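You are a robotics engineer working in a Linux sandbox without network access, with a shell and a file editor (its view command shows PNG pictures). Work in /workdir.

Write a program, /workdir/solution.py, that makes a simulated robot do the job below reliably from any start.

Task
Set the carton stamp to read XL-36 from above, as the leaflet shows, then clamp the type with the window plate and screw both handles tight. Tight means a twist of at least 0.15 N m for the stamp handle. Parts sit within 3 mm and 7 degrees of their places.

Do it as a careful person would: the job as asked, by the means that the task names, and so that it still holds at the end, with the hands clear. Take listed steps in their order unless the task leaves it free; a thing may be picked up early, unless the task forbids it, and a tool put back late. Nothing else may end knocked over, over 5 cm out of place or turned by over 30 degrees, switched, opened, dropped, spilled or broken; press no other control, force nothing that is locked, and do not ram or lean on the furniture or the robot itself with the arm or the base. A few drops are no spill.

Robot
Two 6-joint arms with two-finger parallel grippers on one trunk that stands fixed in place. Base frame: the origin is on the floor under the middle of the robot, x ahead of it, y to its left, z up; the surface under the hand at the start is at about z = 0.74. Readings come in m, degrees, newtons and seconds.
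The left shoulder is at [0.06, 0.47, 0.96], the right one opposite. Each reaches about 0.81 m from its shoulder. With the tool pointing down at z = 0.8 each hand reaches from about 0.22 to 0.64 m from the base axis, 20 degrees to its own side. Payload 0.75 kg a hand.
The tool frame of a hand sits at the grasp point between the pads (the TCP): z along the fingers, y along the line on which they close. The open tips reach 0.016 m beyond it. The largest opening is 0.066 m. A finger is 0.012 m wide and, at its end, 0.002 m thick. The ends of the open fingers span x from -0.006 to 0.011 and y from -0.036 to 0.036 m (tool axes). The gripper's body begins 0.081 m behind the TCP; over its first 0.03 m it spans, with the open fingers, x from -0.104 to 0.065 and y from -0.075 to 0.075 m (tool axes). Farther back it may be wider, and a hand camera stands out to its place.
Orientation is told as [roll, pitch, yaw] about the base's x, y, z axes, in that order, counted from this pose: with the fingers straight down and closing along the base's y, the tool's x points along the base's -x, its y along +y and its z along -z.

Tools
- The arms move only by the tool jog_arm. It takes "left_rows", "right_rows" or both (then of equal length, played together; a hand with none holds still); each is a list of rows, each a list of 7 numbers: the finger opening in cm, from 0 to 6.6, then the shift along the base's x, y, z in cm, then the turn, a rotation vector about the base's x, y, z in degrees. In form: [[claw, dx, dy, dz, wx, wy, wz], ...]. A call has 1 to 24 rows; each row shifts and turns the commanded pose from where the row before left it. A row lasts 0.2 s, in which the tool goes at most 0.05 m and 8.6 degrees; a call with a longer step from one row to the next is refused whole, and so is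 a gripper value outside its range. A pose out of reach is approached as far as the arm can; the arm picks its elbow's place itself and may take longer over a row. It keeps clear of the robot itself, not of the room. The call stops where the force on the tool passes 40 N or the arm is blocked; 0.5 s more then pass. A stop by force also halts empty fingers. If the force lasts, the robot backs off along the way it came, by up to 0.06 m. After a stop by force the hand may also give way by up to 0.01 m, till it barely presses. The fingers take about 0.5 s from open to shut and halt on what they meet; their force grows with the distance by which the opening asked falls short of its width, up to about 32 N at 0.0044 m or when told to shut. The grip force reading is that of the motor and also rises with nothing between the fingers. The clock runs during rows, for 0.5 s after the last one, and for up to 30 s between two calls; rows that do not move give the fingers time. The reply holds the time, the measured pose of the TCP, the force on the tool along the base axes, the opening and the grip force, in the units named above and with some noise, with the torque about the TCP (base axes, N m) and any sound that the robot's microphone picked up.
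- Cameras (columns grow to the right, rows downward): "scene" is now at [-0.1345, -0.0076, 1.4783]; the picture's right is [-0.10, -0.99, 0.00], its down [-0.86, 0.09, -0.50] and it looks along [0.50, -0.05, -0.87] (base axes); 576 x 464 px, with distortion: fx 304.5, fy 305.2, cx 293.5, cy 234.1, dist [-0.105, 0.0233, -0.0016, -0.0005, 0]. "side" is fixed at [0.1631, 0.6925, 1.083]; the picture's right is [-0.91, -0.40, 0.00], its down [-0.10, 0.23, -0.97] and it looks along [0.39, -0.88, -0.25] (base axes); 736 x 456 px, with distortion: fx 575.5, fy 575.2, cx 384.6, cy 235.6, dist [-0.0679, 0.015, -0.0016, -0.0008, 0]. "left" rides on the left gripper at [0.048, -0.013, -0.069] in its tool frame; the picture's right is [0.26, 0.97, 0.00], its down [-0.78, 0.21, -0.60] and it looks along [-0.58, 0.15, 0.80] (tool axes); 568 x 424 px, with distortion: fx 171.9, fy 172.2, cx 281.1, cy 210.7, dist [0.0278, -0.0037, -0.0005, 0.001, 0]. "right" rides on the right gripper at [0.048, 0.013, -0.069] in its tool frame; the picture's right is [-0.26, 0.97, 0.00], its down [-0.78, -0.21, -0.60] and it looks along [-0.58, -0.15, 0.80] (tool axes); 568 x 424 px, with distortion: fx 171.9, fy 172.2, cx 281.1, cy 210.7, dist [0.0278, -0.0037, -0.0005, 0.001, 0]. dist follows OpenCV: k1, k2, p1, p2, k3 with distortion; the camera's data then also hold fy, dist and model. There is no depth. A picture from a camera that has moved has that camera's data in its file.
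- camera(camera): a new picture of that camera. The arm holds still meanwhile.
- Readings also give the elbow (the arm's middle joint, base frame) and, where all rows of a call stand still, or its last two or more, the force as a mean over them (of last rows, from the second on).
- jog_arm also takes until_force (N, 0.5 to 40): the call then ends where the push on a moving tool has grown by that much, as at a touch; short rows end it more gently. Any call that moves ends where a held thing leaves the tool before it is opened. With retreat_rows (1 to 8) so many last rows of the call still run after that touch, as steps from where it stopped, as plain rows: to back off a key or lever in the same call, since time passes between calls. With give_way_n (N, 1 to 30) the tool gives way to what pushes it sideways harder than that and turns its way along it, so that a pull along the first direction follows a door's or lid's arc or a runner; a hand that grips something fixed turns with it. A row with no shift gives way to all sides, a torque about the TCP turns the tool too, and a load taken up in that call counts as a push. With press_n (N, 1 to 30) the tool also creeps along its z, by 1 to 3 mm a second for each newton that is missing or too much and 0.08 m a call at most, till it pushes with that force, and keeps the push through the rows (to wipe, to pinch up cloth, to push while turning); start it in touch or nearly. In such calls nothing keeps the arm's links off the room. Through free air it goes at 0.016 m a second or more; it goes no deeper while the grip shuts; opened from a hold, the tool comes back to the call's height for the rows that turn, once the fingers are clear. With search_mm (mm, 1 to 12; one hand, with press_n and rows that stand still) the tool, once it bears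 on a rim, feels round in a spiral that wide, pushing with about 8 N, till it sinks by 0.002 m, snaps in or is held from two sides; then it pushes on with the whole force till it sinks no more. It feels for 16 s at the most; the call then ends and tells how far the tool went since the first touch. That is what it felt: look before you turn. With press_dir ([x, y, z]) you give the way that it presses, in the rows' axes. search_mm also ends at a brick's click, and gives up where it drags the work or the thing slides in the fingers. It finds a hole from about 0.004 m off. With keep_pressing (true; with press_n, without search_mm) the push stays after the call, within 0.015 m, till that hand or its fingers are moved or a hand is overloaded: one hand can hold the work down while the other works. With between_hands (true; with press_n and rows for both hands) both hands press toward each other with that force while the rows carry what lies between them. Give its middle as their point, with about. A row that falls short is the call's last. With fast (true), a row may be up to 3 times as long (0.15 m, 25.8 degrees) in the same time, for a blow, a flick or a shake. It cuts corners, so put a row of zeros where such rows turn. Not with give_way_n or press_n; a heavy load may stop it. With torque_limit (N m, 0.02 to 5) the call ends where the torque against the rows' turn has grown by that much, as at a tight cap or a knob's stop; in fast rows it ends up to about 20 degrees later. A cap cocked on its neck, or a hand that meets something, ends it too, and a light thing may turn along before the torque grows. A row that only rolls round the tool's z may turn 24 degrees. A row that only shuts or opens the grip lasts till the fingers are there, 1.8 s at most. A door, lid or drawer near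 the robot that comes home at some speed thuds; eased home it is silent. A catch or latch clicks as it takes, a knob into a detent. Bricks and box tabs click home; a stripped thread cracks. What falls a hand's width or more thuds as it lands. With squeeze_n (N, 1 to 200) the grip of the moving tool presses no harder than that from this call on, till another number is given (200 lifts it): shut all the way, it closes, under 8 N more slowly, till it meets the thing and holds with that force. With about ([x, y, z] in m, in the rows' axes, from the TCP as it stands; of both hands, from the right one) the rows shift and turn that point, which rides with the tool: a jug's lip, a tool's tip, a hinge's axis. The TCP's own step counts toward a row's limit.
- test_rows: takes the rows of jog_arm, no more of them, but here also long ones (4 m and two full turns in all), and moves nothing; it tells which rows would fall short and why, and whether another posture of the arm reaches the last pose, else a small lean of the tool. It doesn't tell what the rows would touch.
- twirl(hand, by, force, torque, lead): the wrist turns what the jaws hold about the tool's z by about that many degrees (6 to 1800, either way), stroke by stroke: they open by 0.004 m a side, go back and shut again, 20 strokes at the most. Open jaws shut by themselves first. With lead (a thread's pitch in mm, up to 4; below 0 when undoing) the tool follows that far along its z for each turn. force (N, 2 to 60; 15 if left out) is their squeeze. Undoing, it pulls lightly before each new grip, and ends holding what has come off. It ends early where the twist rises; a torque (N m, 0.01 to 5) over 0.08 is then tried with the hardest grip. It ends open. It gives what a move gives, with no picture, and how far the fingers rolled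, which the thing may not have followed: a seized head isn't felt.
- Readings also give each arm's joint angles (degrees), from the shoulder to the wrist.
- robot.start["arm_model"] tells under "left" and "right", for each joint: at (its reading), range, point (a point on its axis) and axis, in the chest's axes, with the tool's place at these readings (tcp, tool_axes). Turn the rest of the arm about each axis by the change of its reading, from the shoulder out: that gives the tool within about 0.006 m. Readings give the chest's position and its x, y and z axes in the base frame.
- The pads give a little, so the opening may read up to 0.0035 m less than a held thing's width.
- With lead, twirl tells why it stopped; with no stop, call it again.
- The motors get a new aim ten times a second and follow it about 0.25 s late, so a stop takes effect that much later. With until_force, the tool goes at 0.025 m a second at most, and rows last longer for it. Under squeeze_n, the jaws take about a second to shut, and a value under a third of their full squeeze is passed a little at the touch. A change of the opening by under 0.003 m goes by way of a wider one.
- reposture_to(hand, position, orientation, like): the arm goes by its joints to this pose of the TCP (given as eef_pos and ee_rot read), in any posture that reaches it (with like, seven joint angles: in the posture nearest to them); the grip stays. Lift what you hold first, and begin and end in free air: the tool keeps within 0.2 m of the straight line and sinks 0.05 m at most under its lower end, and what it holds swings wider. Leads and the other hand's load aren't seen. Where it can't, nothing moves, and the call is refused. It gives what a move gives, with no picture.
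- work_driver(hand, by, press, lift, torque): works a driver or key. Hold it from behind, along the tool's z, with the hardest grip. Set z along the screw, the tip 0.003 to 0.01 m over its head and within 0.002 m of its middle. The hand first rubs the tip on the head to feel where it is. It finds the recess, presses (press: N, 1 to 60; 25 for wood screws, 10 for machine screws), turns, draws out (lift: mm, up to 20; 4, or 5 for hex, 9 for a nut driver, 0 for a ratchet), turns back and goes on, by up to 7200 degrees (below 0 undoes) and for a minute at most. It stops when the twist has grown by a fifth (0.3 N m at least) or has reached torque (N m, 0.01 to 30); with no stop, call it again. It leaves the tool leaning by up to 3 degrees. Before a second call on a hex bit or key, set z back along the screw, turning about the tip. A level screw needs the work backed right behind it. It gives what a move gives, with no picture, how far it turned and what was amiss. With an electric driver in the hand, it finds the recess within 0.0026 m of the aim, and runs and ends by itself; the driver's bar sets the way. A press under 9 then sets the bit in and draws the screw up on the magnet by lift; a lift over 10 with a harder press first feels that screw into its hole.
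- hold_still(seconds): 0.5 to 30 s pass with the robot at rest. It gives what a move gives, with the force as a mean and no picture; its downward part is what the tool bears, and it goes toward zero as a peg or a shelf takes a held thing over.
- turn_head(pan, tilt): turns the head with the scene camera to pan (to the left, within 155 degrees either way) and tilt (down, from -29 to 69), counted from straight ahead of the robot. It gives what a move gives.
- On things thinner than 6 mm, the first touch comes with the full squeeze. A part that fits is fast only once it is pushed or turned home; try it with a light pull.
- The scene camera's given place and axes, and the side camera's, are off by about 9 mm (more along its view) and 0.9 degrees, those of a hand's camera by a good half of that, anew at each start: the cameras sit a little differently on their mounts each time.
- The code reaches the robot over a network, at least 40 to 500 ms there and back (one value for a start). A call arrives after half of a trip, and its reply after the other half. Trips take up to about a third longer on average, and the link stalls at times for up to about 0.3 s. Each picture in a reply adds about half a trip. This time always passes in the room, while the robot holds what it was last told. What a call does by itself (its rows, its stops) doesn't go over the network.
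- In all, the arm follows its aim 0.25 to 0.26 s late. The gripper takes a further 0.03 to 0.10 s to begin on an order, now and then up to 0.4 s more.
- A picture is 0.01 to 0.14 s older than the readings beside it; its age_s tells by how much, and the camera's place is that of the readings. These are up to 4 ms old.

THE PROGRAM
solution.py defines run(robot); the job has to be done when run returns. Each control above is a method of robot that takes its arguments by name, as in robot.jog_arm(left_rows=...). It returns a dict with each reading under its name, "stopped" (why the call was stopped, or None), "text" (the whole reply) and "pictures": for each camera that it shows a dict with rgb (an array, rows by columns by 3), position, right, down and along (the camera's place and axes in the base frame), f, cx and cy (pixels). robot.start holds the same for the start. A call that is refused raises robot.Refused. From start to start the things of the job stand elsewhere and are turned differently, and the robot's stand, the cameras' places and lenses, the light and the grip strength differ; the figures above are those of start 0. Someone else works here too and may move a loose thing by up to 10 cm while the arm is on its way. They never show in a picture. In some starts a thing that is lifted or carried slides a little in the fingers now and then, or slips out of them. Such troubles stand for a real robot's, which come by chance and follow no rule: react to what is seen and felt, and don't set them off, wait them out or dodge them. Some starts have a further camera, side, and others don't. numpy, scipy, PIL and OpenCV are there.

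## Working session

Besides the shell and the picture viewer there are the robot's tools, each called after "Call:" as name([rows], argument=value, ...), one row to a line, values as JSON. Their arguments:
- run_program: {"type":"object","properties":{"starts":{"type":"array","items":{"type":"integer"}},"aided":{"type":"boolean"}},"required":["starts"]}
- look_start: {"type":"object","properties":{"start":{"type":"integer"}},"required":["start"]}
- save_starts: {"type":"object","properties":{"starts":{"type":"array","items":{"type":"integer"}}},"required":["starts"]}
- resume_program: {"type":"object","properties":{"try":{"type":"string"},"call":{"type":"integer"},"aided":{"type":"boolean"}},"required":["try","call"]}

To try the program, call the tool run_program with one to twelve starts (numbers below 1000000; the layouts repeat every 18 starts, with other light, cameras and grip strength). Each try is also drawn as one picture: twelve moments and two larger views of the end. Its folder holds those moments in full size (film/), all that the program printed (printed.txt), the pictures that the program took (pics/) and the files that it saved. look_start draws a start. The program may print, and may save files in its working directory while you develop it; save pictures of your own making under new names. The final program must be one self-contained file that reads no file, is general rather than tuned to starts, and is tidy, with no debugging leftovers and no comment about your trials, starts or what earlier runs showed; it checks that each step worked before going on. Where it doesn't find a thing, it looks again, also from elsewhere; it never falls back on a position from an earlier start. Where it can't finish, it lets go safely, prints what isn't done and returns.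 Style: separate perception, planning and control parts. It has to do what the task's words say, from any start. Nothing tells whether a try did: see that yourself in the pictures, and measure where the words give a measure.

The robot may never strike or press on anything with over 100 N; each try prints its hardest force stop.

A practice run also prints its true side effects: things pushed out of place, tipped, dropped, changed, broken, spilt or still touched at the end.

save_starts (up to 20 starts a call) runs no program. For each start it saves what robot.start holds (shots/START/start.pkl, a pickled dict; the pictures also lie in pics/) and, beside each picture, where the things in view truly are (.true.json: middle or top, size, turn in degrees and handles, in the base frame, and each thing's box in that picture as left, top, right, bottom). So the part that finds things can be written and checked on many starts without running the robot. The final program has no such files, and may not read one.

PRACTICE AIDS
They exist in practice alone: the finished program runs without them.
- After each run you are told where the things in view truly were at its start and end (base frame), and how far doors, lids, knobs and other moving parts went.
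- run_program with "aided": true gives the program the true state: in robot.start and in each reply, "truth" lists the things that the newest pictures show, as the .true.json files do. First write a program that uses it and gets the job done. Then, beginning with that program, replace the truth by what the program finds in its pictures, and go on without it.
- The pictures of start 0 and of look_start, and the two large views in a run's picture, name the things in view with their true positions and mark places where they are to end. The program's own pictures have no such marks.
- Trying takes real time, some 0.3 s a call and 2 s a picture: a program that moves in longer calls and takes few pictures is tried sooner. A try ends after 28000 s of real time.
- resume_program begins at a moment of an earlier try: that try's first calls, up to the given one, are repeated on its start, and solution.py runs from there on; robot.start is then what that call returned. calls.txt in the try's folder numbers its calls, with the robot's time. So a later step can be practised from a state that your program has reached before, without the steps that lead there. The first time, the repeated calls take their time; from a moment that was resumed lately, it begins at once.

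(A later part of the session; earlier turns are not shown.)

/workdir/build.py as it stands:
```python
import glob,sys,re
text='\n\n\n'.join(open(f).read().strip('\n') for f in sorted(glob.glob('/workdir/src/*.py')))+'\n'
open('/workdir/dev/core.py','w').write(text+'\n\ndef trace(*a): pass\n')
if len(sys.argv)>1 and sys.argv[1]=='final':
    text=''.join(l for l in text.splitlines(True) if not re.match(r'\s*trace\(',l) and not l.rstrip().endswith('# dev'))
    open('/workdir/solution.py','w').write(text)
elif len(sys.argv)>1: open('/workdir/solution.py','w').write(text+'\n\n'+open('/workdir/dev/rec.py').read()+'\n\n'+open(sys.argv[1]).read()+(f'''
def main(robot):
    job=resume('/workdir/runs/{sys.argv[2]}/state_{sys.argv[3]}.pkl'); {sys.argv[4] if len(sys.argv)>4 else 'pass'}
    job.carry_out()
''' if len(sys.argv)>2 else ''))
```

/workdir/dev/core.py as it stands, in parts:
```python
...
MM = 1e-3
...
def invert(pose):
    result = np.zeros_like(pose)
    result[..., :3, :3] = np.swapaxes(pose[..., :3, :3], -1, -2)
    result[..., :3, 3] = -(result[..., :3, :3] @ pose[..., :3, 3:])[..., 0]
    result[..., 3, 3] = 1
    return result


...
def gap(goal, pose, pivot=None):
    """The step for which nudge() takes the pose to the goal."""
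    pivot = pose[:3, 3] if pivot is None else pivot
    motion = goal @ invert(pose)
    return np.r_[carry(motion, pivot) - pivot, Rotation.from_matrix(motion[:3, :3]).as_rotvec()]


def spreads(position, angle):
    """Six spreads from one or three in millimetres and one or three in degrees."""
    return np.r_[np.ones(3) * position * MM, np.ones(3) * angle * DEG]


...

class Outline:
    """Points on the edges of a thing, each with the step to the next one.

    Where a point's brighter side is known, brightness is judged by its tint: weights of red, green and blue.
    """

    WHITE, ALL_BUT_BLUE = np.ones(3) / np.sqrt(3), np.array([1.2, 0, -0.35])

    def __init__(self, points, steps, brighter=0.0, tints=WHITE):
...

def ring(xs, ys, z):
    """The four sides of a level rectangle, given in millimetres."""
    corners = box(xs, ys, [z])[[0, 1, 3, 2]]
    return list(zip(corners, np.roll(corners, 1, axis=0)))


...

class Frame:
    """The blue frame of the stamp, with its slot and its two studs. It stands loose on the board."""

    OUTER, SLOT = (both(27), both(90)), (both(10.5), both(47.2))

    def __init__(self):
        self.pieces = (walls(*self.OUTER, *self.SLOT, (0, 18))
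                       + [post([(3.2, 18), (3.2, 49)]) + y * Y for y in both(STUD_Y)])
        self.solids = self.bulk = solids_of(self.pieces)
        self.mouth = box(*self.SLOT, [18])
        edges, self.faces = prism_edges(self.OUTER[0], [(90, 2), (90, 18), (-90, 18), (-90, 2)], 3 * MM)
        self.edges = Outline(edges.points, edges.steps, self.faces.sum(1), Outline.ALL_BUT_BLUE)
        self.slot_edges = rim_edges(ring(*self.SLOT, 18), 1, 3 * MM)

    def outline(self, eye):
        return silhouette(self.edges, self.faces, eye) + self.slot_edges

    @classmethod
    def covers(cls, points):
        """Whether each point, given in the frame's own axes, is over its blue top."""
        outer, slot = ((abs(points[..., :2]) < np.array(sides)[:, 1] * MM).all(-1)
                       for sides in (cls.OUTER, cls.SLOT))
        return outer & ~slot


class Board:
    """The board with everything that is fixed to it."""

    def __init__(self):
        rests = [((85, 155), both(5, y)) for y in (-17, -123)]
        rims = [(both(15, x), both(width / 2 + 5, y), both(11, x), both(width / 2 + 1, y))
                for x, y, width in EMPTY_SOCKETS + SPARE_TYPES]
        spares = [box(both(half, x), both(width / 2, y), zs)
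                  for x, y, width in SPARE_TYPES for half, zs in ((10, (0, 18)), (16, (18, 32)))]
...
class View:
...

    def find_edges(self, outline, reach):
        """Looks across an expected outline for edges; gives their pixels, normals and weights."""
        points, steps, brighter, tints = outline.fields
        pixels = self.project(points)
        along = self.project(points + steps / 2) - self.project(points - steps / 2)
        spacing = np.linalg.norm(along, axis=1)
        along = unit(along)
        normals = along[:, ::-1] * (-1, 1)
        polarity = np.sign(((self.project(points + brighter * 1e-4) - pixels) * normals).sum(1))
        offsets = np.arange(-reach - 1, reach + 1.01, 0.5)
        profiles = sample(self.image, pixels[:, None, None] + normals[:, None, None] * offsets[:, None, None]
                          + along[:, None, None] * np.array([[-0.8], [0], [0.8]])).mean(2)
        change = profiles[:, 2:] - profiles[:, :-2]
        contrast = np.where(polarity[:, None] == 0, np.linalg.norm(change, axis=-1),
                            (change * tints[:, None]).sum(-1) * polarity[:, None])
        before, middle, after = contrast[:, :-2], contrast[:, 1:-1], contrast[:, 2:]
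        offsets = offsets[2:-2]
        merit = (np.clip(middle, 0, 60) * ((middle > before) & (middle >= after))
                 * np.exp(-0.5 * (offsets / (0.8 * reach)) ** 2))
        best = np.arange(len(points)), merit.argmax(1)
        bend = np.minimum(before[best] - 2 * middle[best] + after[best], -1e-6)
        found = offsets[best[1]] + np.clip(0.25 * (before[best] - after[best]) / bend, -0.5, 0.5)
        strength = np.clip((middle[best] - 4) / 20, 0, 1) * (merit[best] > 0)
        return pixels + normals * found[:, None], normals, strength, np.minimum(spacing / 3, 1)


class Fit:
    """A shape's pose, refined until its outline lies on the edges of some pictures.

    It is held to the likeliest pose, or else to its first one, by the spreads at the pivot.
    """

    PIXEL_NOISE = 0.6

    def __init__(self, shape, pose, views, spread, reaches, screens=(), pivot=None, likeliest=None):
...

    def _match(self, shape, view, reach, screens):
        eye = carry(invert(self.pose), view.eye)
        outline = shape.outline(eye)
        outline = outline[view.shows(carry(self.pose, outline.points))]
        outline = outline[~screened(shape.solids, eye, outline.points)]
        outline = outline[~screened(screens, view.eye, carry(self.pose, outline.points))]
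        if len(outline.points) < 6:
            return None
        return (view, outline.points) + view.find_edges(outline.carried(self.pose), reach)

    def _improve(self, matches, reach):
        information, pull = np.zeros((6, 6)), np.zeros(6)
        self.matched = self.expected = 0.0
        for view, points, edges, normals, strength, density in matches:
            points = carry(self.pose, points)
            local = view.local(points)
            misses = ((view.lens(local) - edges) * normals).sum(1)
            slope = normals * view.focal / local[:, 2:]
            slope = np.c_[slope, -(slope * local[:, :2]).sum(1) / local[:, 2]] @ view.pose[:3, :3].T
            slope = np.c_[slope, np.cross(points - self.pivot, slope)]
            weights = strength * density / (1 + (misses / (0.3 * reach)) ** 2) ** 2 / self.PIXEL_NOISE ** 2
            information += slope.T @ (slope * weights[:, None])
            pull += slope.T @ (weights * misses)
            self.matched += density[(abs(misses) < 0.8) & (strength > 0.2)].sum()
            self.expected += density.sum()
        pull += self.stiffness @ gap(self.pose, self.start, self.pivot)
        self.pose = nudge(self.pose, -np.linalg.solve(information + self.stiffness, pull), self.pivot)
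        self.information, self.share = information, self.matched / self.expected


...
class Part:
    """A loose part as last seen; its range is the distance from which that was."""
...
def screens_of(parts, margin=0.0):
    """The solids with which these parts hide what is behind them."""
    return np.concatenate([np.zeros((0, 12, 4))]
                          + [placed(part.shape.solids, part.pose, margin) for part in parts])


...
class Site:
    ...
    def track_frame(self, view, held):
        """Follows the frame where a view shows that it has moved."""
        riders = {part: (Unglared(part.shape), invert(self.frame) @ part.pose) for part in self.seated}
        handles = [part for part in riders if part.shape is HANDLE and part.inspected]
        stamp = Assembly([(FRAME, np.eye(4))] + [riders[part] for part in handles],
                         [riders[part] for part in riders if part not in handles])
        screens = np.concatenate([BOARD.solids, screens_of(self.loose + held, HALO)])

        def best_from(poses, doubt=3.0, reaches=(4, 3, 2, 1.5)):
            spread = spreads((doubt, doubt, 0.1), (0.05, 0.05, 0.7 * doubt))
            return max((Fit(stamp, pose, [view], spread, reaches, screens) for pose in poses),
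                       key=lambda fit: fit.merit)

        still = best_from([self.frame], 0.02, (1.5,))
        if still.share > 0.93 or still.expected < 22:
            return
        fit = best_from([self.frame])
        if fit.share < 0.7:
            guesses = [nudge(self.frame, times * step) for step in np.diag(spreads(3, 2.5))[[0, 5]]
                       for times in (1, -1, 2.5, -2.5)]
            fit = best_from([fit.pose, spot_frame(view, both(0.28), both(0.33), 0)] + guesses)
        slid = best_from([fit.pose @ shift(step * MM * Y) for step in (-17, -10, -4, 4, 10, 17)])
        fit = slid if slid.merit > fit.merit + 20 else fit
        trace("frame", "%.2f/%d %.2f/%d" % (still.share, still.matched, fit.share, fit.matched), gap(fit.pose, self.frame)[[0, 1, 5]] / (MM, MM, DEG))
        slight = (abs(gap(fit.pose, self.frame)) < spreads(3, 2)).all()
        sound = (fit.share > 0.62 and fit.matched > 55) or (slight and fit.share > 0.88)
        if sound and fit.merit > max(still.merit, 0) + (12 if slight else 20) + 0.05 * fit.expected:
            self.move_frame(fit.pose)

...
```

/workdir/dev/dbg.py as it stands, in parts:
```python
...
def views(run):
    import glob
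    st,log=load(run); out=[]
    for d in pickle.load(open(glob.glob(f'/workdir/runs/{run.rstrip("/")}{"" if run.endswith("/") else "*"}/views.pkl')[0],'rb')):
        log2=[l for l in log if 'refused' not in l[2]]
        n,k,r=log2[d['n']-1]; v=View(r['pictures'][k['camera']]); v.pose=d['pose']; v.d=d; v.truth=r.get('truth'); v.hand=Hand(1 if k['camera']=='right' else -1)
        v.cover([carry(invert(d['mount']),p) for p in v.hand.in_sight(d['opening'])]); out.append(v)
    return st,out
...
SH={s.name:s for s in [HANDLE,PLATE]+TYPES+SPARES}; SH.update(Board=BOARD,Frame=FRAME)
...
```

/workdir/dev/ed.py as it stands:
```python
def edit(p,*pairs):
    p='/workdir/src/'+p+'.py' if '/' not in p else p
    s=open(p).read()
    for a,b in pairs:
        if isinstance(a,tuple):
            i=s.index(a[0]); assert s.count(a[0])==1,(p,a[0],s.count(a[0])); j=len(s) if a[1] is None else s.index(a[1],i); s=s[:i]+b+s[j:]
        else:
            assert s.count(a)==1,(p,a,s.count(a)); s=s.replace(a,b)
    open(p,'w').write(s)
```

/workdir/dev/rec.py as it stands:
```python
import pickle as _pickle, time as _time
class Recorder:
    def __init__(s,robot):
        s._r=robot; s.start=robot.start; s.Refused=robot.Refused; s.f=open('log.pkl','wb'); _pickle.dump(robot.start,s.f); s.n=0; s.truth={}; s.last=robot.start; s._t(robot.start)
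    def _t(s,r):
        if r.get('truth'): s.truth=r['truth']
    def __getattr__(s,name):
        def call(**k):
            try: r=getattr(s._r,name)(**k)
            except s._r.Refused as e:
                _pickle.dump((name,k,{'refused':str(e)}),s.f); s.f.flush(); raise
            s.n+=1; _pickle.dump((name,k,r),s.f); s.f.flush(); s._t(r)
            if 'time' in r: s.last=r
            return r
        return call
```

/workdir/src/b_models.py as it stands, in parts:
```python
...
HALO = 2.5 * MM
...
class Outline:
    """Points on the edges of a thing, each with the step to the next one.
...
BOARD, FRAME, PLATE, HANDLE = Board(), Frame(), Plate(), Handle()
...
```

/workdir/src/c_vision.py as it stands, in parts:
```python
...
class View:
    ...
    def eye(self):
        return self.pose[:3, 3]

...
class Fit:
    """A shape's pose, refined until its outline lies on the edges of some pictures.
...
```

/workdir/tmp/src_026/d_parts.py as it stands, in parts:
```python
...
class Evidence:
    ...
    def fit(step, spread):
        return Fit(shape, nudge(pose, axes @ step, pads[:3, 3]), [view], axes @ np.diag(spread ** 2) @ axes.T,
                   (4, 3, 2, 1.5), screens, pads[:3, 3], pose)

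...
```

```bash
cd /workdir && cat src/h_workcell.py
```

```text
# ======================================================================================
# Control: looking, picking up and setting down
# ======================================================================================

class Workcell:
    """Both arms at the board. One works at a time while the other is parked."""

    PARKED = np.array([5, -10, 105, 0, 85, 5]) * DEG
    HEAD_POSES = [(0, 50), (0, 58), (-15, 50), (15, 50), (0, 42)]
    FIRST_LOOKS = [(-0.03, 0.08, 0.27), (-0.06, 0.17, 0.2), (0, 0.03, 0.19), (0.02, 0.13, 0.23), (-0.07, 0.05, 0.21)]
    OVERVIEWS = [(-0.12, 0), (0.08, 0), (-0.15, -0.2), (0.08, -0.25), (-0.05, -0.38), (-0.22, -0.35),
                 (-0.15, 0.2), (0.1, 0.25), (-0.03, 0.38), (-0.24, 0)]

    def __init__(self, robot):
        self.robot = robot
        self.arms = [Arm(robot, name) for name in ("left", "right")]
        self.site = self.active = self.hold = None
        self.last_seen = {}

    def get_ready(self):
        """Finds the board, calibrates both arms on it and takes stock of the parts."""
        for arm in self.arms:
            arm.reposture(self.PARKED)
        for pan, tilt in self.HEAD_POSES:
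            self.robot.turn_head(pan=pan, tilt=tilt)
            board = find_board(View(self.robot.camera(camera="scene")["pictures"]["scene"]))
            if board is not None:
                break
        else:
            raise Trouble("the stamp is not in sight")
        self.site = Site(board)
        for arm in self.arms:
            arm.calibration = Calibration(arm.chain, invert(board) @ arm.shoulder, arm.mount)
        for arm in self.arms:
            self._calibrate(arm)

    def _calibrate(self, arm):
        shots, calibration = [], arm.calibration
        for x, y, distance in self.FIRST_LOOKS:
            tool = viewpoint(arm, self.site.solids(), np.array([x, -y * arm.chain.sign, 0]), distance)
            if tool is not None:
                self.go(arm, tool)
                shots.append((arm.picture(), arm.joints))
            if len(shots) < 3 or not calibration.learn_mount([view for view, _ in shots], arm.opening):
                continue
            located = []
            for view, joints in shots * 2:
                self._cover(arm, view)
                calibration.forget(joints)
                located.append(calibration.locate(view, joints, self.site.landmarks, screens_of(self.site.loose)))
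            good = [view for (view, _), found in zip(shots, located[len(shots):]) if found]
            if len(good) >= 3:
                for view in good:
                    self.site.update(view)
                trace("calibrated", arm.name, len(shots), calibration.errors[:6] / DEG, calibration.errors[12:15] / MM)
                return
        raise Trouble(f"the {arm.name} hand's camera cannot find the stamp")

    @staticmethod
    def _cover(arm, view):
        view.cover([carry(invert(arm.calibration.mount), piece) for piece in arm.hand.in_sight(arm.opening)])

    def _load(self):
        return carry(invert(self.hold.grasp), self.hold.shape.skin) if self.hold else NO_POINTS

    def park(self):
        if self.active:
            self.go(self.active, self.active.calibration.tool(self.PARKED))
            self.active = None

    def go(self, arm, tool):
        """Takes a hand over everything to a pose in free air."""
        if self.active is not arm:
            self.park()
        self.active = arm
        arm.travel(route(arm, self.site, tool, self._load()), 0.15 if self.hold else 0.25)

    def go_over(self, arm, tool):
        """Takes a hand to where it can come straight down to a pose."""
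        self.go(arm, hovering(arm, self.site, tool, self._load()))

    def rise(self):
        """Lifts the working hand straight up, clear of everything loose."""
        arm = self.active
        arm.go(paced(arm.chain, lifting(arm, hovering(arm, self.site, arm.tool, self._load())), 0.08))

    def look(self, take_stock=True):
        """Takes a picture with the working hand and learns what it can; gives the view."""
        arm, site = self.active, self.site
        if self.hold and not self.hold.firm:
            raise Trouble(f"the {self.hold.shape.name} slipped out")
        view = arm.picture()
        self._cover(arm, view)
        held = [self.hold.part] if self.hold else []
        screens = screens_of(site.loose + site.seated + held, HALO)
        arm.calibration.glance(view, arm.joints, np.concatenate([screens, placed(FRAME.solids, site.frame)]))
        site.track_frame(view, held)
        before = arm.tool  # dev
        located = arm.calibration.locate(view, arm.joints, site.landmarks, screens)
        trace("look", view, arm, located, gap(view.pose, before @ arm.calibration.mount) / spreads(1, 1))
        if self.hold:
            self.hold.measure(view, site.screens(site.seated))
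        if take_stock:
            site.update(view, held)
        return view

    def look_at(self, target, distance, sideways=None):
        """Looks at a point with the handier of the two hands; gives the view or None."""
        def remoteness(arm):
            return np.linalg.norm((arm.calibration.shoulder[:3, 3] - target)[:2]) - 0.1 * (arm is self.active)

        for arm in sorted(self.arms, key=remoteness):
            tool = viewpoint(arm, self.site.solids(), target, distance, sideways)
            if tool is not None:
                arm.aperture = WIDEST_OPENING
                self.go(arm, tool)
                return self.look()
        return None

    def _inspect(self, part):
        """Recognises a part afresh from close by."""
        part.range, part.visited = np.inf, True
        self.look_at(part.centre, 0.125)
        for other in self.site.loose:
            if other.range < NEAR + 0.02 and np.linalg.norm(other.centre - part.centre) < 0.03:
                other.inspected = other.visited = True

    def _candidate(self, shape):
        """Inspects the known parts that may be of this shape; gives the first that holds good, or None."""
        for _ in range(12):
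            alike = [part for part in self.site.loose if part.shape.colour == shape.colour
                     and (part.inspected or not part.visited)
                     and (part.shape is shape or not (part.inspected and part.stands))]
            if not alike:
                break
            part = min(alike, key=lambda part: (not part.stands, part.shape is not shape, not part.inspected))
            if part.inspected:
                return part
            self._inspect(part)
        return None

    def find(self, shape):
        """The loose part of this shape or, if that may be it, a type that has to be stood up first."""
        targets = [np.array([x, y, 0]) for x, y in self.OVERVIEWS]
        targets = [self.last_seen[shape]] + targets if shape in self.last_seen else targets
        for distance, sideways in ((0.19, None), (0.17, -X), (0.17, Y), (0.17, -Y)):
            for target in targets:
                part = self._candidate(shape)
                if part:
                    return part
                self.look_at(target, distance, sideways)
            for part in self.site.loose:
                part.inspected = part.visited = False
        raise Lost(f"the {shape.name} is not to be found")

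    def pick(self, part, move):
        """Picks a part up, unless a last look shows that the move has to be planned anew."""
        arm, planned, tool = move.arm, part.pose, move.source @ move.grasp
        narrowest = (move.width if part.shape is PLATE else span(part, tool)) + FINGER_ROOM
        roomy = crowding(arm, self.site.solids(None if part.shape is PLATE else part), tool, narrowest + 8 * MM) < 1
        arm.aperture = min(narrowest + 8 * MM * roomy, WIDEST_OPENING)
        self.go_over(arm, tool)
        self.look()
        tool = part.pose @ invert(planned) @ tool
        if (part not in self.site.loose or np.linalg.norm(part.centre - carry(planned, part.shape.centre)) > 6 * MM
                or crowding(arm, self.site.solids(part), tool, narrowest - 2 * MM) == np.inf):
            return False
        arm.glide(shift(7 * MM * Z) @ tool, 0.07)
        arm.glide(tool, 0.03)
        arm.settle(tool, Hold.PADS, spreads(1.2, 1.5), 2)
        trace("at grasp", gap(arm.tool, tool) / spreads(1, 1))
        if np.linalg.norm(gap(arm.tool, tool)[:3]) > 4.5 * MM:
            raise Trouble(f"something keeps the fingers from the {part.shape.name}")
        arm.grip(0)
        self.last_seen[part.shape] = part.centre
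        hold = Hold(arm, part.shape, move.grasp, move.grasp @ invert(tool) @ arm.tool, move.width)
        trace("gripped", arm.opening / MM, move.width / MM)
        if not (hold.firm and arm.opening < narrowest - 5 * MM):
            part.inspected = part.visited = False
            raise Trouble(f"the fingers missed the {part.shape.name}")
        self.site.loose.remove(part)
        self.hold = hold
        self.rise()
        return True

    def can_place(self, pose):
        """Whether the hand can bring the part to the pose as it holds it now."""
        hold = self.hold
        return (reach_costs(hold.arm, pose[None], hold.grasp[None], 20 * DEG)[0, 0]
                + crowding(hold.arm, self.site.solids(), pose @ hold.grasp, hold.width + FINGER_ROOM - 2 * MM)) < np.inf

    def release(self):
        """Opens the fingers and lifts the hand; gives the part that it leaves."""
        hold, part = self.hold, self.hold.part
        self.last_seen[part.shape] = part.centre
        self.hold = None
        hold.arm.grip(min(hold.arm.opening + FINGER_ROOM, WIDEST_OPENING))
        self.rise()
        return part

    def set_down(self, pose=None):
        """Sets the held part down in this pose or, failing that, wherever there is room."""
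        hold = self.hold
        for _ in range(4):
            if pose is None:
                pose = plan_put_down(hold.arm, self.site, hold.part, hold.grasp, hold.width)
            if pose is None:
                break
            self.go_over(hold.arm, pose @ hold.grasp)
            self.look()
            if self.can_place(pose) and clearance(screens_of(self.site.loose), carry(pose, hold.shape.skin)) > 4 * MM:
                hold.move(shift(8 * MM * Z) @ pose, 0.07)
                hold.move(shift(-1.5 * MM * Z) @ pose, 0.02, free=False)
                trace("set down", gap(hold.part.pose, pose) / spreads(1, 1))
                part = self.release()
                part.pose = shift((part.centre - carry(pose, part.shape.centre)) * (1, 1, 0)) @ pose
                self.site.loose.append(part)
                return part
            pose = None
        raise Trouble(f"there is no room to set the {hold.shape.name} down")

    def recover(self):
        """After a mishap: sets down what is still held and lifts the open hand."""
        arm = self.active
        if self.hold and self.hold.firm:
            self.rise()
            self.set_down()
        elif arm:
            if self.hold:
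                self.last_seen[self.hold.shape] = self.hold.part.centre * (1, 1, 0)
                self.hold = None
            arm.grip(min(max(arm.aperture, arm.opening + FINGER_ROOM), WIDEST_OPENING))
            self.rise()

    def stand_clear(self):
        """Leaves both hands empty and parked."""
        self.recover()
        self.park()


class Screwing:
    """Turns a handle that sits on its stud, stroke by stroke, and keeps count of its height."""

    OPEN = 2 * BULB_RADIUS + 12 * MM
    PRESS = 1.5 * MM
    STEP = 7 * DEG
    FIRM_TWIST = 0.16
    LONGEST_PULL = 4 * MM

    def __init__(self, cell, handle):
        self.cell, self.handle = cell, handle
        self.arm, self.grasp, self.sweep = plan_stroke(cell.arms, cell.site, handle)
        self.angle = self.hold = None

    def _way_home(self, foot):
        """The step that takes the handle's foot from here back to where its stud stood at first."""
        return (carry(invert(self.cell.site.frame), self.handle.pose[:3, 3]) - foot) * (1, 1, 0)

    def _path(self, start, end):
        """Postures between two angles of the stroke.

        Going forward they follow the thread down. They also draw the stud towards its first
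        place on the board, so that the loose frame does not wander.
        """
        angles = np.linspace(start, end, 2 + int(abs(end - start) / (3 * DEG)))
        sinks = (end > start) * ((angles - start) / (2 * np.pi) * THREAD_PITCH
                                 + self.PRESS * np.minimum(angles / (20 * DEG), 1))
        pull = self._way_home(self.handle.pose[:3, 3])
        pull = unit(pull) * min(np.linalg.norm(pull), self.LONGEST_PULL)
        tools = (shift(np.outer(angles / self.sweep, pull) - np.outer(sinks, Z))
                 @ self.handle.pose @ spin(Z, -angles) @ self.grasp)
        return paced(self.arm.chain, self.arm.calibration.joints(tools), 0.2)

    def _open(self, slack):
        """Opens the fingers, after drawing the handle back if the frame has wandered beyond the slack."""
        arm, hold = self.arm, self.hold
        step = self._way_home(hold.part.pose[:3, 3])
        if np.linalg.norm(step) > slack:
            bias, goal = arm.bias, shift(step) @ hold.part.pose
            hold.move(goal, 0.01)
            hold.settle(goal, spreads((0.8, 0.8, 3), 3), 4)
            trace("drawn", step / MM, self._way_home(hold.part.pose[:3, 3]) / MM)
            arm.bias, arm.lean = bias, np.zeros(6)
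            arm.go(arm.joints[None], free=False)
            foot = self.handle.pose[:3, 3]
            self.cell.site.drag_frame(foot, (hold.part.pose[:3, 3] - foot) * (1, 1, 0))
        arm.grip(self.OPEN)

    def _take_hold(self):
        """Grips the handle at the start of a stroke, coming from above or from the end of the last one."""
        cell, arm = self.cell, self.arm
        if self.angle is None:
            arm.aperture = self.OPEN
            cell.go_over(arm, self.handle.pose @ self.grasp)
            cell.look(take_stock=False)
            arm.glide(self.handle.pose @ self.grasp, 0.04)
        else:
            self._open(5 * MM)
            arm.go(self._path(self.angle, 0))
            cell.look(take_stock=False)
        arm.settle(self.handle.pose @ self.grasp, Hold.PADS, spreads((1.2, 1.2, 1.6), 1.5), 5)
        if np.linalg.norm(gap(arm.tool, self.handle.pose @ self.grasp)[:3]) > 4.5 * MM:
            raise Trouble("something keeps the fingers from a handle")
        arm.grip(0)
        self.angle = 0
        self.hold = Hold(arm, HANDLE, self.grasp, invert(self.handle.pose) @ arm.tool, 2 * BULB_RADIUS)

    def _turn(self, by, **options):
        """Turns the handle by this angle, or what the stroke has left; gives the twist that it takes."""
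        arm = self.arm
        if self.angle is None or self.sweep - self.angle < self.STEP:
            self._take_hold()
        if abs(arm.opening - 2 * BULB_RADIUS + 1.5 * MM) > 2.5 * MM:
            raise Trouble("a handle slips from the fingers")
        before, path = arm.tool, self._path(self.angle, min(self.angle + by, self.sweep))
        last_but_one = path[-4] if len(path) > 3 else arm.joints
        stopped = arm.follow(path, free=False, **options)
        turned = (20 * DEG - gap(arm.tool, before)[5]) % (2 * np.pi) - 20 * DEG
        self.angle = self.angle + turned if stopped else min(self.angle + by, self.sweep)
        sunk = min(turned / (2 * np.pi) * THREAD_PITCH, self.handle.pose[2, 3] - PLATE_TOP + THREAD_PITCH / 2)
        self.handle.pose = shift(-sunk * Z) @ self.handle.pose
        trace("turn", turned / DEG, "z %.2f twist %.2f" % (self.handle.pose[2, 3] / MM, arm.twist(last_but_one)), arm.opening / MM, stopped or "")
        if stopped and "torque" not in stopped:
            raise Trouble(f"the {arm.name} arm stopped: {stopped}")
        return np.inf if stopped else arm.twist(last_but_one)

    def _let_go(self):
        if self.hold:
            self._open(1.5 * MM)
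            self.arm.adrift = True
            self.cell.rise()

    def run_down(self, height):
        """Spins the handle down until its foot is at this height, or until it gets stiff."""
        while self.handle.pose[2, 3] > height + 0.05 * THREAD_PITCH:
            angle = (self.handle.pose[2, 3] - height) / THREAD_PITCH * 2 * np.pi
            if self._turn(angle, torque_limit=self.FIRM_TWIST) > self.FIRM_TWIST:
                if self._turn(self.STEP) + self._turn(self.STEP) > self.FIRM_TWIST:
                    break
        self._let_go()

    def tighten(self, twist):
        """Turns the handle in small steps until it takes this twist, or stays firm while the fingers slip."""
        step = self.STEP * (1 if twist > self.FIRM_TWIST else 2)
        last, firm_steps = self._turn(step), 0
        for _ in range(round(4 * np.pi / step)):
            reading = self._turn(step)
            level, last = (last + reading) / 2, reading
            firm_steps += level > self.FIRM_TWIST
            if level > twist or reading > twist + 0.12 or firm_steps == 6:
                self._let_go()
                return
        raise Trouble("a handle does not come tight")
```

```bash
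cd /workdir && cat src/i_job.py src/g_control.py
```

```text
# ======================================================================================
# The job
# ======================================================================================

class Job:
    """Sets the types, lays the plate on them and screws the handles down.

    Places are poses in the axes of the stamp frame, so they follow it when it is moved.
    """

    SNUG, TIGHT = 0.1, 0.31
    SEARCH = np.array([(0, 0), (-1, 0), (1, 0), (0, -1), (0, 1), (-2, 0), (2, 0)]) * 1.3 * MM
    MISHAPS_PER_STEP = 8

    def __init__(self, robot):
        self.cell, self.setbacks = Workcell(robot), (Trouble, robot.Refused)
        self.avoided, self.done = [], 0

    def steps(self):
        """The steps of the job in their order, each with its name."""
        steps = [("finding the stamp", self.cell.get_ready)]
        edge = SLOT_LENGTH / 2
        for shape in TYPES:
            place = shift((edge - shape.width / 2) * Y) @ spin(Z, -np.pi / 2)
            steps.append((f"setting the type {shape.name}", partial(self.install, shape, place, self.set_type)))
            edge -= shape.width + 0.15 * MM
        steps.append(("laying the window plate", partial(self.install, PLATE, shift(TYPE_TOP * Z), self.lay_plate)))
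        for side, y in (("left", STUD_Y), ("right", -STUD_Y)):
            steps.append((f"fitting the {side} handle",
                          partial(self.install, HANDLE, shift([0, y, THREAD_START]), self.fit_handle)))
        for side, index in (("left", -2), ("right", -1)):
            steps.append((f"running the {side} handle down", partial(self.run_down, index)))
        for grade, twist in (("snug", self.SNUG), ("tight", self.TIGHT)):
            for side, index in (("right", -1), ("left", -2))[::1 if grade == "snug" else -1]:
                steps.append((f"turning the {side} handle {grade}", partial(self.tighten, index, twist)))
        return steps

    def carry_out(self):
        """Takes the steps in their order, and leaves the hands open and clear whatever happens."""
        steps = self.steps()
        try:
            for name, step in steps[self.done:]:
                trace("step", name)
                self.persist(step)
                self.done, self.avoided = self.done + 1, []
        except (Lost, *self.setbacks) as trouble:
            print(f"Stopped because {trouble}. Not done: {'; '.join(name for name, _ in steps[self.done:])}.")
        try:
            self.persist(self.cell.stand_clear)
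        except self.setbacks as trouble:
            print(f"The hands are not clear because {trouble}.")

    def persist(self, step):
        """Takes a step; after a mishap it frees the hand and begins the step again."""
        for mishaps in itertools.count():
            try:
                if mishaps:
                    self.cell.recover()
                return step()
            except self.setbacks as trouble:
                trace("mishap", trouble)
                if mishaps == self.MISHAPS_PER_STEP:
                    raise

    def install(self, shape, place, seat):
        """Brings the part of a shape to its place, by as many regrasps as that needs."""
        cell = self.cell
        for _ in range(16):
            part = cell.find(shape)
            frame = cell.site.frame
            goal = frame @ shift(3 * MM * Z * (shape is PLATE)) @ place
            part, move = plan_move(cell.arms, cell.site, part, goal, self.avoided)
            trace("move", part.shape.name, move.arm.name, move.final, part.centre / MM, part.stands, move.target[:3, 3] / MM)
            self.avoided.append((move.arm, move.source @ move.grasp))
            if not cell.pick(part, move):
                self.avoided.pop()
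            elif move.final:
                return seat(shift(place[:3, 3]) @ turn_of(invert(frame) @ move.target))
            else:
                self.avoided.clear()
                left = cell.set_down(move.target)
                left.inspected = left.visited = part.stands and move.square
        raise Trouble(f"the {shape.name} does not get to its place")

    def enter(self, place, rim, spread, offsets, approach=np.zeros(2)):
        """Brings the foot of the held part just past a rim of this height, trying some offsets from its place."""
        cell, hold = self.cell, self.cell.hold

        def at(height, offset):
            return cell.site.frame @ shift(np.r_[offset, height - place[2, 3]]) @ place

        def check_hold():
            cell.look(take_stock=False)
            trusted = hold.seen and not (hold.slid and hold.shape is HANDLE)
            if not (trusted and cell.can_place(at(max(place[2, 3], rim - 14 * MM), approach))):
                raise Trouble(f"the {hold.shape.name} sits badly in the fingers")

        cell.go_over(hold.arm, at(place[2, 3], approach) @ hold.grasp)
        check_hold()
        hold.move(at(rim + 5 * MM, approach), 0.05)
        check_hold()
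        for offset in offsets:
            hold.settle(at(rim + 3 * MM, offset), spread)
            trace("aligned", gap(hold.part.pose, at(rim + 3 * MM, offset)) / spreads(1, 1))
            hold.move(at(rim - 5.5 * MM, offset), 0.012, free=False)
            trace("lowered", gap(hold.part.pose, at(rim, 0 * offset)) / spreads(1, 1))
            check_hold()
            foot = hold.shape.corners[hold.shape.corners[:, 2] == 0]
            trace("foot", carry(hold.part.pose, foot)[:, 2].max() / MM - rim / MM)
            if carry(hold.part.pose, foot)[:, 2].max() < rim - 2.2 * MM:
                return
            hold.move(at(rim + 4 * MM, offset), 0.02)
        raise Trouble(f"the {hold.shape.name} does not go in")

    def accept(self, place, slack):
        """Lets go of the held part and checks with a look, or a second one, that it sits in its place."""
        cell, site = self.cell, self.cell.site
        part, fit = cell.release(), None
        part.pose = site.frame @ place
        site.seated.append(part)
        for look in (partial(cell.look, take_stock=False), partial(cell.look_at, part.centre, 0.13)):
            view = look()
            fit = view and find_seated(part, view, site.screens(site.seated[:-1])) or fit
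            if fit and (abs(gap(fit.pose, part.pose, part.centre)) < slack).all():
                part.pose, part.inspected = part.pose if part.shape is HANDLE else fit.pose, True
                return
        site.seated.pop()
        if fit:
            part.pose, part.inspected, part.visited = fit.pose, True, True
            site.loose.append(part)
        raise Trouble(f"the {part.shape.name} is not in its place")

    def set_type(self, place):
        """Lowers the held type into the slot with some room and slides it up to the one before."""
        hold, site = self.cell.hold, self.cell.site
        room = min((place[1, 3] - hold.shape.width / 2 + SLOT_LENGTH / 2) / 2, 4 * MM)
        entry = shift(-room * Y) @ place
        self.enter(entry, FRAME_TOP, spreads((0.5, 0.5 if room < 2 * MM else 1.2, 1.8), 1), self.SEARCH,
                   (0, room - 4 * MM))
        hold.move(site.frame @ shift(0.5 * MM * Z) @ entry, 0.03, free=False)
        hold.move(site.frame @ shift([0, 2 * MM if room > 2 * MM else 0, -MM]) @ place, 0.015, free=False)
        trace("slid", gap(hold.part.pose, site.frame @ place) / spreads(1, 1))
        self.accept(place, spreads((2, 2.5, 2), 5))

    def lay_plate(self, place):
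        """Threads the held plate on both studs and lets it down on the types."""
        hold, site = self.cell.hold, self.cell.site
        self.enter(place, STUD_TOP, spreads((0.4, 0.4, 1.8), (0.5, 1, 0.25)), self.SEARCH)
        hold.move(site.frame @ shift(3 * MM * Z) @ place, 0.02, free=False)
        trace("plate down", gap(hold.part.pose, site.frame @ place) / spreads(1, 1))
        self.accept(place, spreads(2, (1.5, 4, 3)))

    def fit_handle(self, place):
        """Puts the held handle on its stud; it lets go only if the thread is felt to bear it."""
        hold, site = self.cell.hold, self.cell.site
        backward = -unit((place @ hold.grasp)[:2, 2])
        offsets = self.SEARCH @ np.array([backward, backward[::-1] * (-1, 1)])
        self.enter(place, STUD_TOP, spreads((0.4, 0.4, 1.8), (1.2, 1.2, 5)), offsets)
        hold.move(site.frame @ shift(-5 * MM * Z) @ place, 0.012, free=False)
        trace("handle down", gap(hold.part.pose, site.frame @ place) / spreads(1, 1))
        if abs(hold.part.pose[2, 3] - THREAD_START) > 3 * MM:
            raise Trouble("the handle is not on its stud")
        hold.arm.go(hold.arm.joints[None], free=False)
        self.accept(shift(place[:3, 3]), spreads((2.5, 2.5, 3), (8, 8, 180)))

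    def run_down(self, index):
        Screwing(self.cell, self.cell.site.seated[index]).run_down(PLATE_TOP + 0.3 * MM)

    def tighten(self, index, twist):
        Screwing(self.cell, self.cell.site.seated[index]).tighten(twist)


def run(robot):
    Job(robot).carry_out()
# ======================================================================================
# Control: the soft arms
# ======================================================================================

class Arm:
    """Moves one arm, making up for the sag and the friction of its joints."""

    SAG = np.array([0, 0.15, 0.15, 0.55, 0.55, 0]) * DEG
    FRICTION = np.array([0.06, 0.15, 0.34, 0.12, 0.12, 0.1]) * DEG
    FRICTION_PER_LOAD = np.array([0, 0.085, 0, 0, 0, 0]) * DEG
    EASE = np.array([1, 0.65, 0.7, 1, 1, 1])
    ROLL_FRICTION = 0.05
    ROWS_PER_CALL = 24

    def __init__(self, robot, name):
        self.robot, self.name = robot, name
        sign = 1 if name == "right" else -1
        self.chain, self.hand = Chain(sign), Hand(sign)
        start = robot.start
        self.shoulder = shift(np.round(start["chest position"], 3) + start["arm_model"][name]["point"][1])
        self.mount = invert(self._tool_read(start)) @ View(start["pictures"][name]).stated
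        self.calibration = self.command = None
        self.lean, self.bias, self.adrift = np.zeros(6), np.zeros(6), False
        self.aperture = WIDEST_OPENING
        self._read(start)

    def _tool_read(self, reply):
        tool = shift(reply[f"{self.name}_eef_pos"])
        tool[:3, :3] = Rotation.from_euler("xyz", reply[f"{self.name}_ee_rot"], degrees=True).as_matrix()
        return tool @ DOWN

    def _read(self, reply):
        joints = np.delete(reply[f"{self.name}_joint angles"], 2) * DEG
        miss = reply[f"{self.name}_eef_pos"] - (self.shoulder @ self.chain.tool(joints))[:3, 3]
        self.joints = joints + np.linalg.pinv(self.chain.jacobian(joints, np.zeros(3))[:3], 0.05) @ miss
        self.opening = reply[f"{self.name}_width"]
        self.reply = reply

    @property
    def tool(self):
        return self.calibration.tool(self.joints)

    def _friction(self, joints):
        return self.FRICTION + self.FRICTION_PER_LOAD * abs(self.chain.loads(joints))

    def _aim(self, joints, lean):
        """The command, in the base frame, under which the joints come to rest at these angles."""
        aim = joints + self.bias - self.SAG * self.chain.loads(joints) + lean * self._friction(joints)
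        return self.shoulder @ self.chain.tool(aim)

    def reposture(self, joints):
        """Goes to the posture in free air; afterwards the command is known again."""
        self.bias, self.lean, self.adrift = np.zeros(6), np.zeros(6), False
        self.command = self._aim(joints, self.lean)
        orientation = Rotation.from_matrix((self.command @ DOWN)[:3, :3]).as_euler("xyz", degrees=True)
        self._read(self.robot.reposture_to(
            hand=self.name, position=self.command[:3, 3].tolist(), orientation=orientation.tolist(),
            like=np.insert(joints / DEG, 2, 0).tolist()))

    def _send(self, aims, **options):
        """Takes the command through the aims, a row each; tells why it stopped early, if so."""
        rows = []
        for aim in aims:
            step = gap(aim, self.command) / spreads(10, 1)
            count = 1 + int(max(np.linalg.norm(step[:3]) / 4.9, np.linalg.norm(step[3:]) / 8.5))
            rows += [[100 * self.aperture] + (step / count).tolist()] * count
            self.command = aim
        for first in range(0, len(rows), self.ROWS_PER_CALL):
            self._read(self.robot.jog_arm(
                **{f"{self.name}_rows": rows[first:first + self.ROWS_PER_CALL]}, **options))
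            if self.reply["stopped"]:
                self.command, self.adrift = self._aim(self.joints, 0 * self.lean), True
                return self.reply["stopped"]
        return None

    def follow(self, postures, free=True, **options):
        """Goes through the postures, a row each. In free air it learns from what is left over."""
        motions = np.diff(np.vstack([self.joints, postures]), axis=0)
        leans = []
        for motion in motions:
            self.lean = np.where(abs(motion) > 0.005 * DEG, np.sign(motion), self.lean)
            leans.append(self.lean)
        self.lean = np.clip(self.lean, -self.EASE, self.EASE)
        stopped = self._send(self._aim(np.vstack([self.joints, postures, postures[-1], postures[-1]]),
                                       np.array([leans[0]] + leans + [leans[-1], self.lean])), **options)
        if free and not stopped:
            self.bias = np.clip(self.bias + 0.7 * (postures[-1] - self.joints), -2 * DEG, 2 * DEG)
        return stopped

    def go(self, postures, free=True):
        stopped = self.follow(postures, free)
        if stopped:
            raise Trouble(f"the {self.name} arm stopped: {stopped}")

    def glide(self, goal, speed=0.1, free=True):
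        """Goes to the goal in a straight line."""
        self.go(paced(self.chain, straight(self, self.tool, goal), speed), free)

    def travel(self, path, speed=0.2):
        """Goes along a path that ends in free air."""
        self.bias *= 0.5
        self.go(paced(self.chain, path, speed))
        if self.adrift:
            self.reposture(path[-1])

    def settle(self, goal, point, spread, rounds=8):
        """Creeps up on the goal until the pose at a point of the tool is about within the spread.

        The stiffer joints move only when that is worth their uncertainty.
        """
        for tolerance in 1.15 ** np.arange(rounds):
            miss = gap(goal, self.tool, carry(self.tool, point)) / spread
            if abs(miss).max() <= tolerance:
                return
            slope = self.calibration.jacobian(self.joints, point) / spread[:, None]
            if abs(np.linalg.lstsq(slope, miss, rcond=1e-6)[0]).max() > 8 * DEG:
                raise Trouble(f"the {self.name} hand does not get to its place")
            options = []
            for used in itertools.product((0, 1), repeat=3):
                step = np.linalg.lstsq(slope * (used + (1, 1, 1)), miss, rcond=1e-6)[0] * (used + (1, 1, 1))
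                doubt = (step != 0) * (0.03 * DEG + 0.25 * self._friction(self.joints) * (step * self.lean <= 0))
                options.append((((slope @ step - miss) ** 2).sum() + ((slope * doubt) ** 2).sum(), tuple(step)))
            self.go((self.joints + min(options)[1])[None])

    def grip(self, aperture, **options):
        """Opens or shuts the fingers with the arm at rest."""
        self.aperture = aperture
        return self._send([self.command], **options)

    def twist(self, before):
        """The clockwise twist about the vertical that the hand gives, having come from a posture."""
        roll = -self._tool_read(self.reply)[:3, 2] @ self.reply[f"{self.name}_torque"]
        rolled = np.clip(self.chain.sign * (self.joints - before)[5] / DEG, -1, 1)
        return (roll - self.ROLL_FRICTION * rolled) / -self.tool[2, 2]

    def picture(self):
        """A view from the hand's camera with the fingers marked; the joints are read from it."""
        view = View(self.robot.camera(camera=self.name)["pictures"][self.name])
        tool = invert(self.shoulder) @ view.stated @ invert(self.mount)
        miss = gap(tool, self.chain.tool(self.joints))
        self.joints = self.joints + np.linalg.pinv(self.chain.jacobian(self.joints, np.zeros(3)), 0.02) @ miss
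        return view


class Hold:
    """A part between the fingers of a hand.

    Its seat is the grasp as the fingers set it when they shut, or as its last slip left it.
    """

    PADS = np.array([4, 0, 9]) * MM

    def __init__(self, arm, shape, grasp, shut, width):
        """The fingers were meant to shut in the one grasp and did so in the other; they centre the part."""
        self.arm, self.shape, self.width = arm, shape, width
        across = gap(invert(grasp) @ shut, np.eye(4), self.PADS) * (1, 0, 1, 0, 1, 0)
        self.grasp = self.seat = grasp @ nudge(np.eye(4), across, self.PADS)
        self.seen = self.slid = False

    @property
    def part(self):
        return Part(self.shape, self.arm.tool @ invert(self.grasp))

    @property
    def firm(self):
        return self.arm.opening > 0.6 * min(self.width, TYPES[2].width)

    def measure(self, view, screens):
        """Finds out from a view of the hand's camera how the part sits, if it is seen."""
        tool = view.pose @ invert(self.arm.calibration.mount)
        fit, slid = find_held(self.shape, self.part.pose, tool @ invert(self.seat), tool @ shift(self.PADS),
                              view, screens)
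        self.seen = fit is not None
        if fit:
            self.grasp = invert(fit.pose) @ self.arm.tool
        if slid:
            self.seat, self.slid = invert(fit.pose) @ tool, True

    def move(self, pose, speed=0.04, free=True):
        self.arm.glide(pose @ self.grasp, speed, free)

    def settle(self, pose, spread, rounds=8):
        """Brings the origin of the part to the pose, as exactly as the joints allow."""
        self.arm.settle(pose @ self.grasp, invert(self.grasp)[:3, 3], spread, rounds)
```

```bash
cd /workdir && cat > tmp/f8.py <<'E'
import sys,glob; sys.path.insert(0,'/workdir/dev'); sys.path.insert(0,'/workdir/tmp')
from dbg import *
import copy
from multiprocessing import Pool
np.set_printoptions(precision=2)
def variant(top,bottom,tint):
    F=copy.copy(FRAME); e=FRAME.edges; istop=e.points[:,2]>17.9*MM
    F.edges=Outline(e.points,e.steps,F.faces.sum(1)*np.where(istop,top,bottom)[:,None],tint); return F
VAR=[variant(0,0,Outline.WHITE),variant(1,0,Outline.WHITE),variant(1,0,Outline.ALL_BUT_BLUE),variant(1,0,np.array([.8,0,-.8])),variant(1,1,np.array([.8,0,-.8]))]
def one(d):
    cv2.setNumThreads(1)
    r=d.split('/')[-1]; st,V=views(r+'/'); R=[]
    for i,v in enumerate(V):
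        d=v.d
        if any(a=='plate' for a,_ in d['seated']) or (d['held'] and d['held'][0]=='plate'): break
        parts=[Part(SH[a],p) for a,p in d['seated']]+[Part(SH[a],p) for a,p,g in d['loose']]+([Part(SH[d['held'][0]],d['held'][1])] if d['held'] else [])
        scr=screens_of(parts,HALO); b=Fit(BOARD,np.eye(4),[v],spreads(.7,.15),(2,1.5),np.concatenate([scr,FRAME.solids]),v.eye); v.pose=invert(b.pose)@v.pose
        scr=np.concatenate([scr,BOARD.solids]); row=[]
        for F in VAR:
            f=Fit(F,np.eye(4),[v],spreads((3,3,.1),(.05,.05,2)),(4,3,2,1.5),scr); s=Fit(F,np.eye(4),[v],spreads(.02,.02),(1.5,),scr)
            row+=[[s.share,f.expected,*(gap(f.pose,np.eye(4))/spreads(1,1))[[0,1,5]]]]
        if row[0][1]>40: R.append(row)
    return np.array(R)
if __name__=='__main__':
    R=np.concatenate(Pool(2).map(one,[d for p in sys.argv[1:] for d in sorted(glob.glob(f'/workdir/runs/{p}*'))]))
    for k in range(len(VAR)): print(k,len(R),f"share {R[:,k,0].mean():.2f} p5 {np.percentile(R[:,k,0],5):.2f} min {R[:,k,0].min():.2f} sd {R[:,k,2:].std(0)} big {(abs(R[:,k,2:]).max(1)>1.5).sum()}")
E
python build.py && time python tmp/f8.py 025 026
```

```text
0 310 share 0.94 p5 0.79 min 0.32 sd [0.25 0.26 0.1 ] big 1
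1 310 share 0.70 p5 0.40 min 0.23 sd [0.26 0.45 0.12] big 1
2 310 share 0.90 p5 0.76 min 0.32 sd [0.26 0.35 0.1 ] big 2
3 310 share 0.95 p5 0.79 min 0.32 sd [0.26 0.26 0.09] big 2
4 310 share 0.89 p5 0.50 min 0.07 sd [0.29 0.28 0.12] big 2
real	0m26.158s
user	0m48.596s
sys	0m1.576s
```

```bash
cd /workdir && cat > tmp/e.py <<'E'
import sys; sys.path.insert(0,'/workdir/dev')
from ed import edit
old=open('/workdir/tmp/core_old.py').read()
def cut(a,b): i=old.index(a); return old[i:old.index(b,i)]
edit('b_models',(('class Outline:','def ring('),cut('class Outline:','def ring(')),(('class Frame:','class Board:'),cut('class Frame:','class Board:')))
edit('c_vision',(('    def find_edges(','class Fit:'),cut('    def find_edges(','class Fit:')),(('    def _match(','    def _improve'),cut('    def _match(','    def _improve')))
E
python tmp/e.py && python build.py && diff dev/core.py tmp/core_old.py; cat > tmp/e.py <<'E'
import sys; sys.path.insert(0,'/workdir/dev')
from ed import edit
edit('d_parts',("""        slight = (abs(gap(fit.pose, self.frame)) < spreads(3, 2)).all()
        sound = (fit.share > 0.62 and fit.matched > 55) or (slight and fit.share > 0.88)
        if sound and fit.merit > max(still.merit, 0) + (12 if slight else 20) + 0.05 * fit.expected:
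""","""        plain = fit.share > 0.88 and (abs(gap(fit.pose, self.frame)) < spreads(3, 2)).all()
        sound = plain or (fit.share > 0.62 and fit.matched > 55)
        if sound and fit.merit > max(still.merit, 0) + (12 if plain else 20) + 0.05 * fit.expected:
"""))
E
python tmp/e.py && python build.py && time python tmp/f5.py 025 026
```

```text
025_start0 moves 22 [0.5 0.3 0.3] 3 88[ 1.7 -0.   0.2] 107[-1.8  0.9 -0.5] 108[ 0.3  1.7 -0.4]
025_start2 moves 31 [0.5 0.3 0.2] 1 88[-1.7  0.5 -0.3]
026_start1 moves 5 [0.2 0.2 0.1] 0
026_start17 moves 29 [0.5 0.3 0.3] 4 110[-1.7  1.  -0.7] 111[-1.7  1.  -0.7] 112[-1.7  1.  -0.7] 113[-1.7  1.  -0.7]
026_start3 moves 15 [0.5 0.4 0.1] 0
026_start5 moves 11 [0.8 0.4 0.1] 5 78[ 5.7  0.5 -0.1] 79[ 5.7  0.5 -0.1] 100[ 1.   2.1 -0.3] 101[ 1.   2.1 -0.3] 102[ 1.   2.1 -0.3]
026_start7 moves 21 [0.5 0.3 0.3] 2 78[1.8 1.2 0.8] 79[1.8 1.2 0.8]
026_start8 moves 21 [0.4 0.2 0.2] 0
real	0m34.531s
user	1m2.298s
sys	0m1.402s
```

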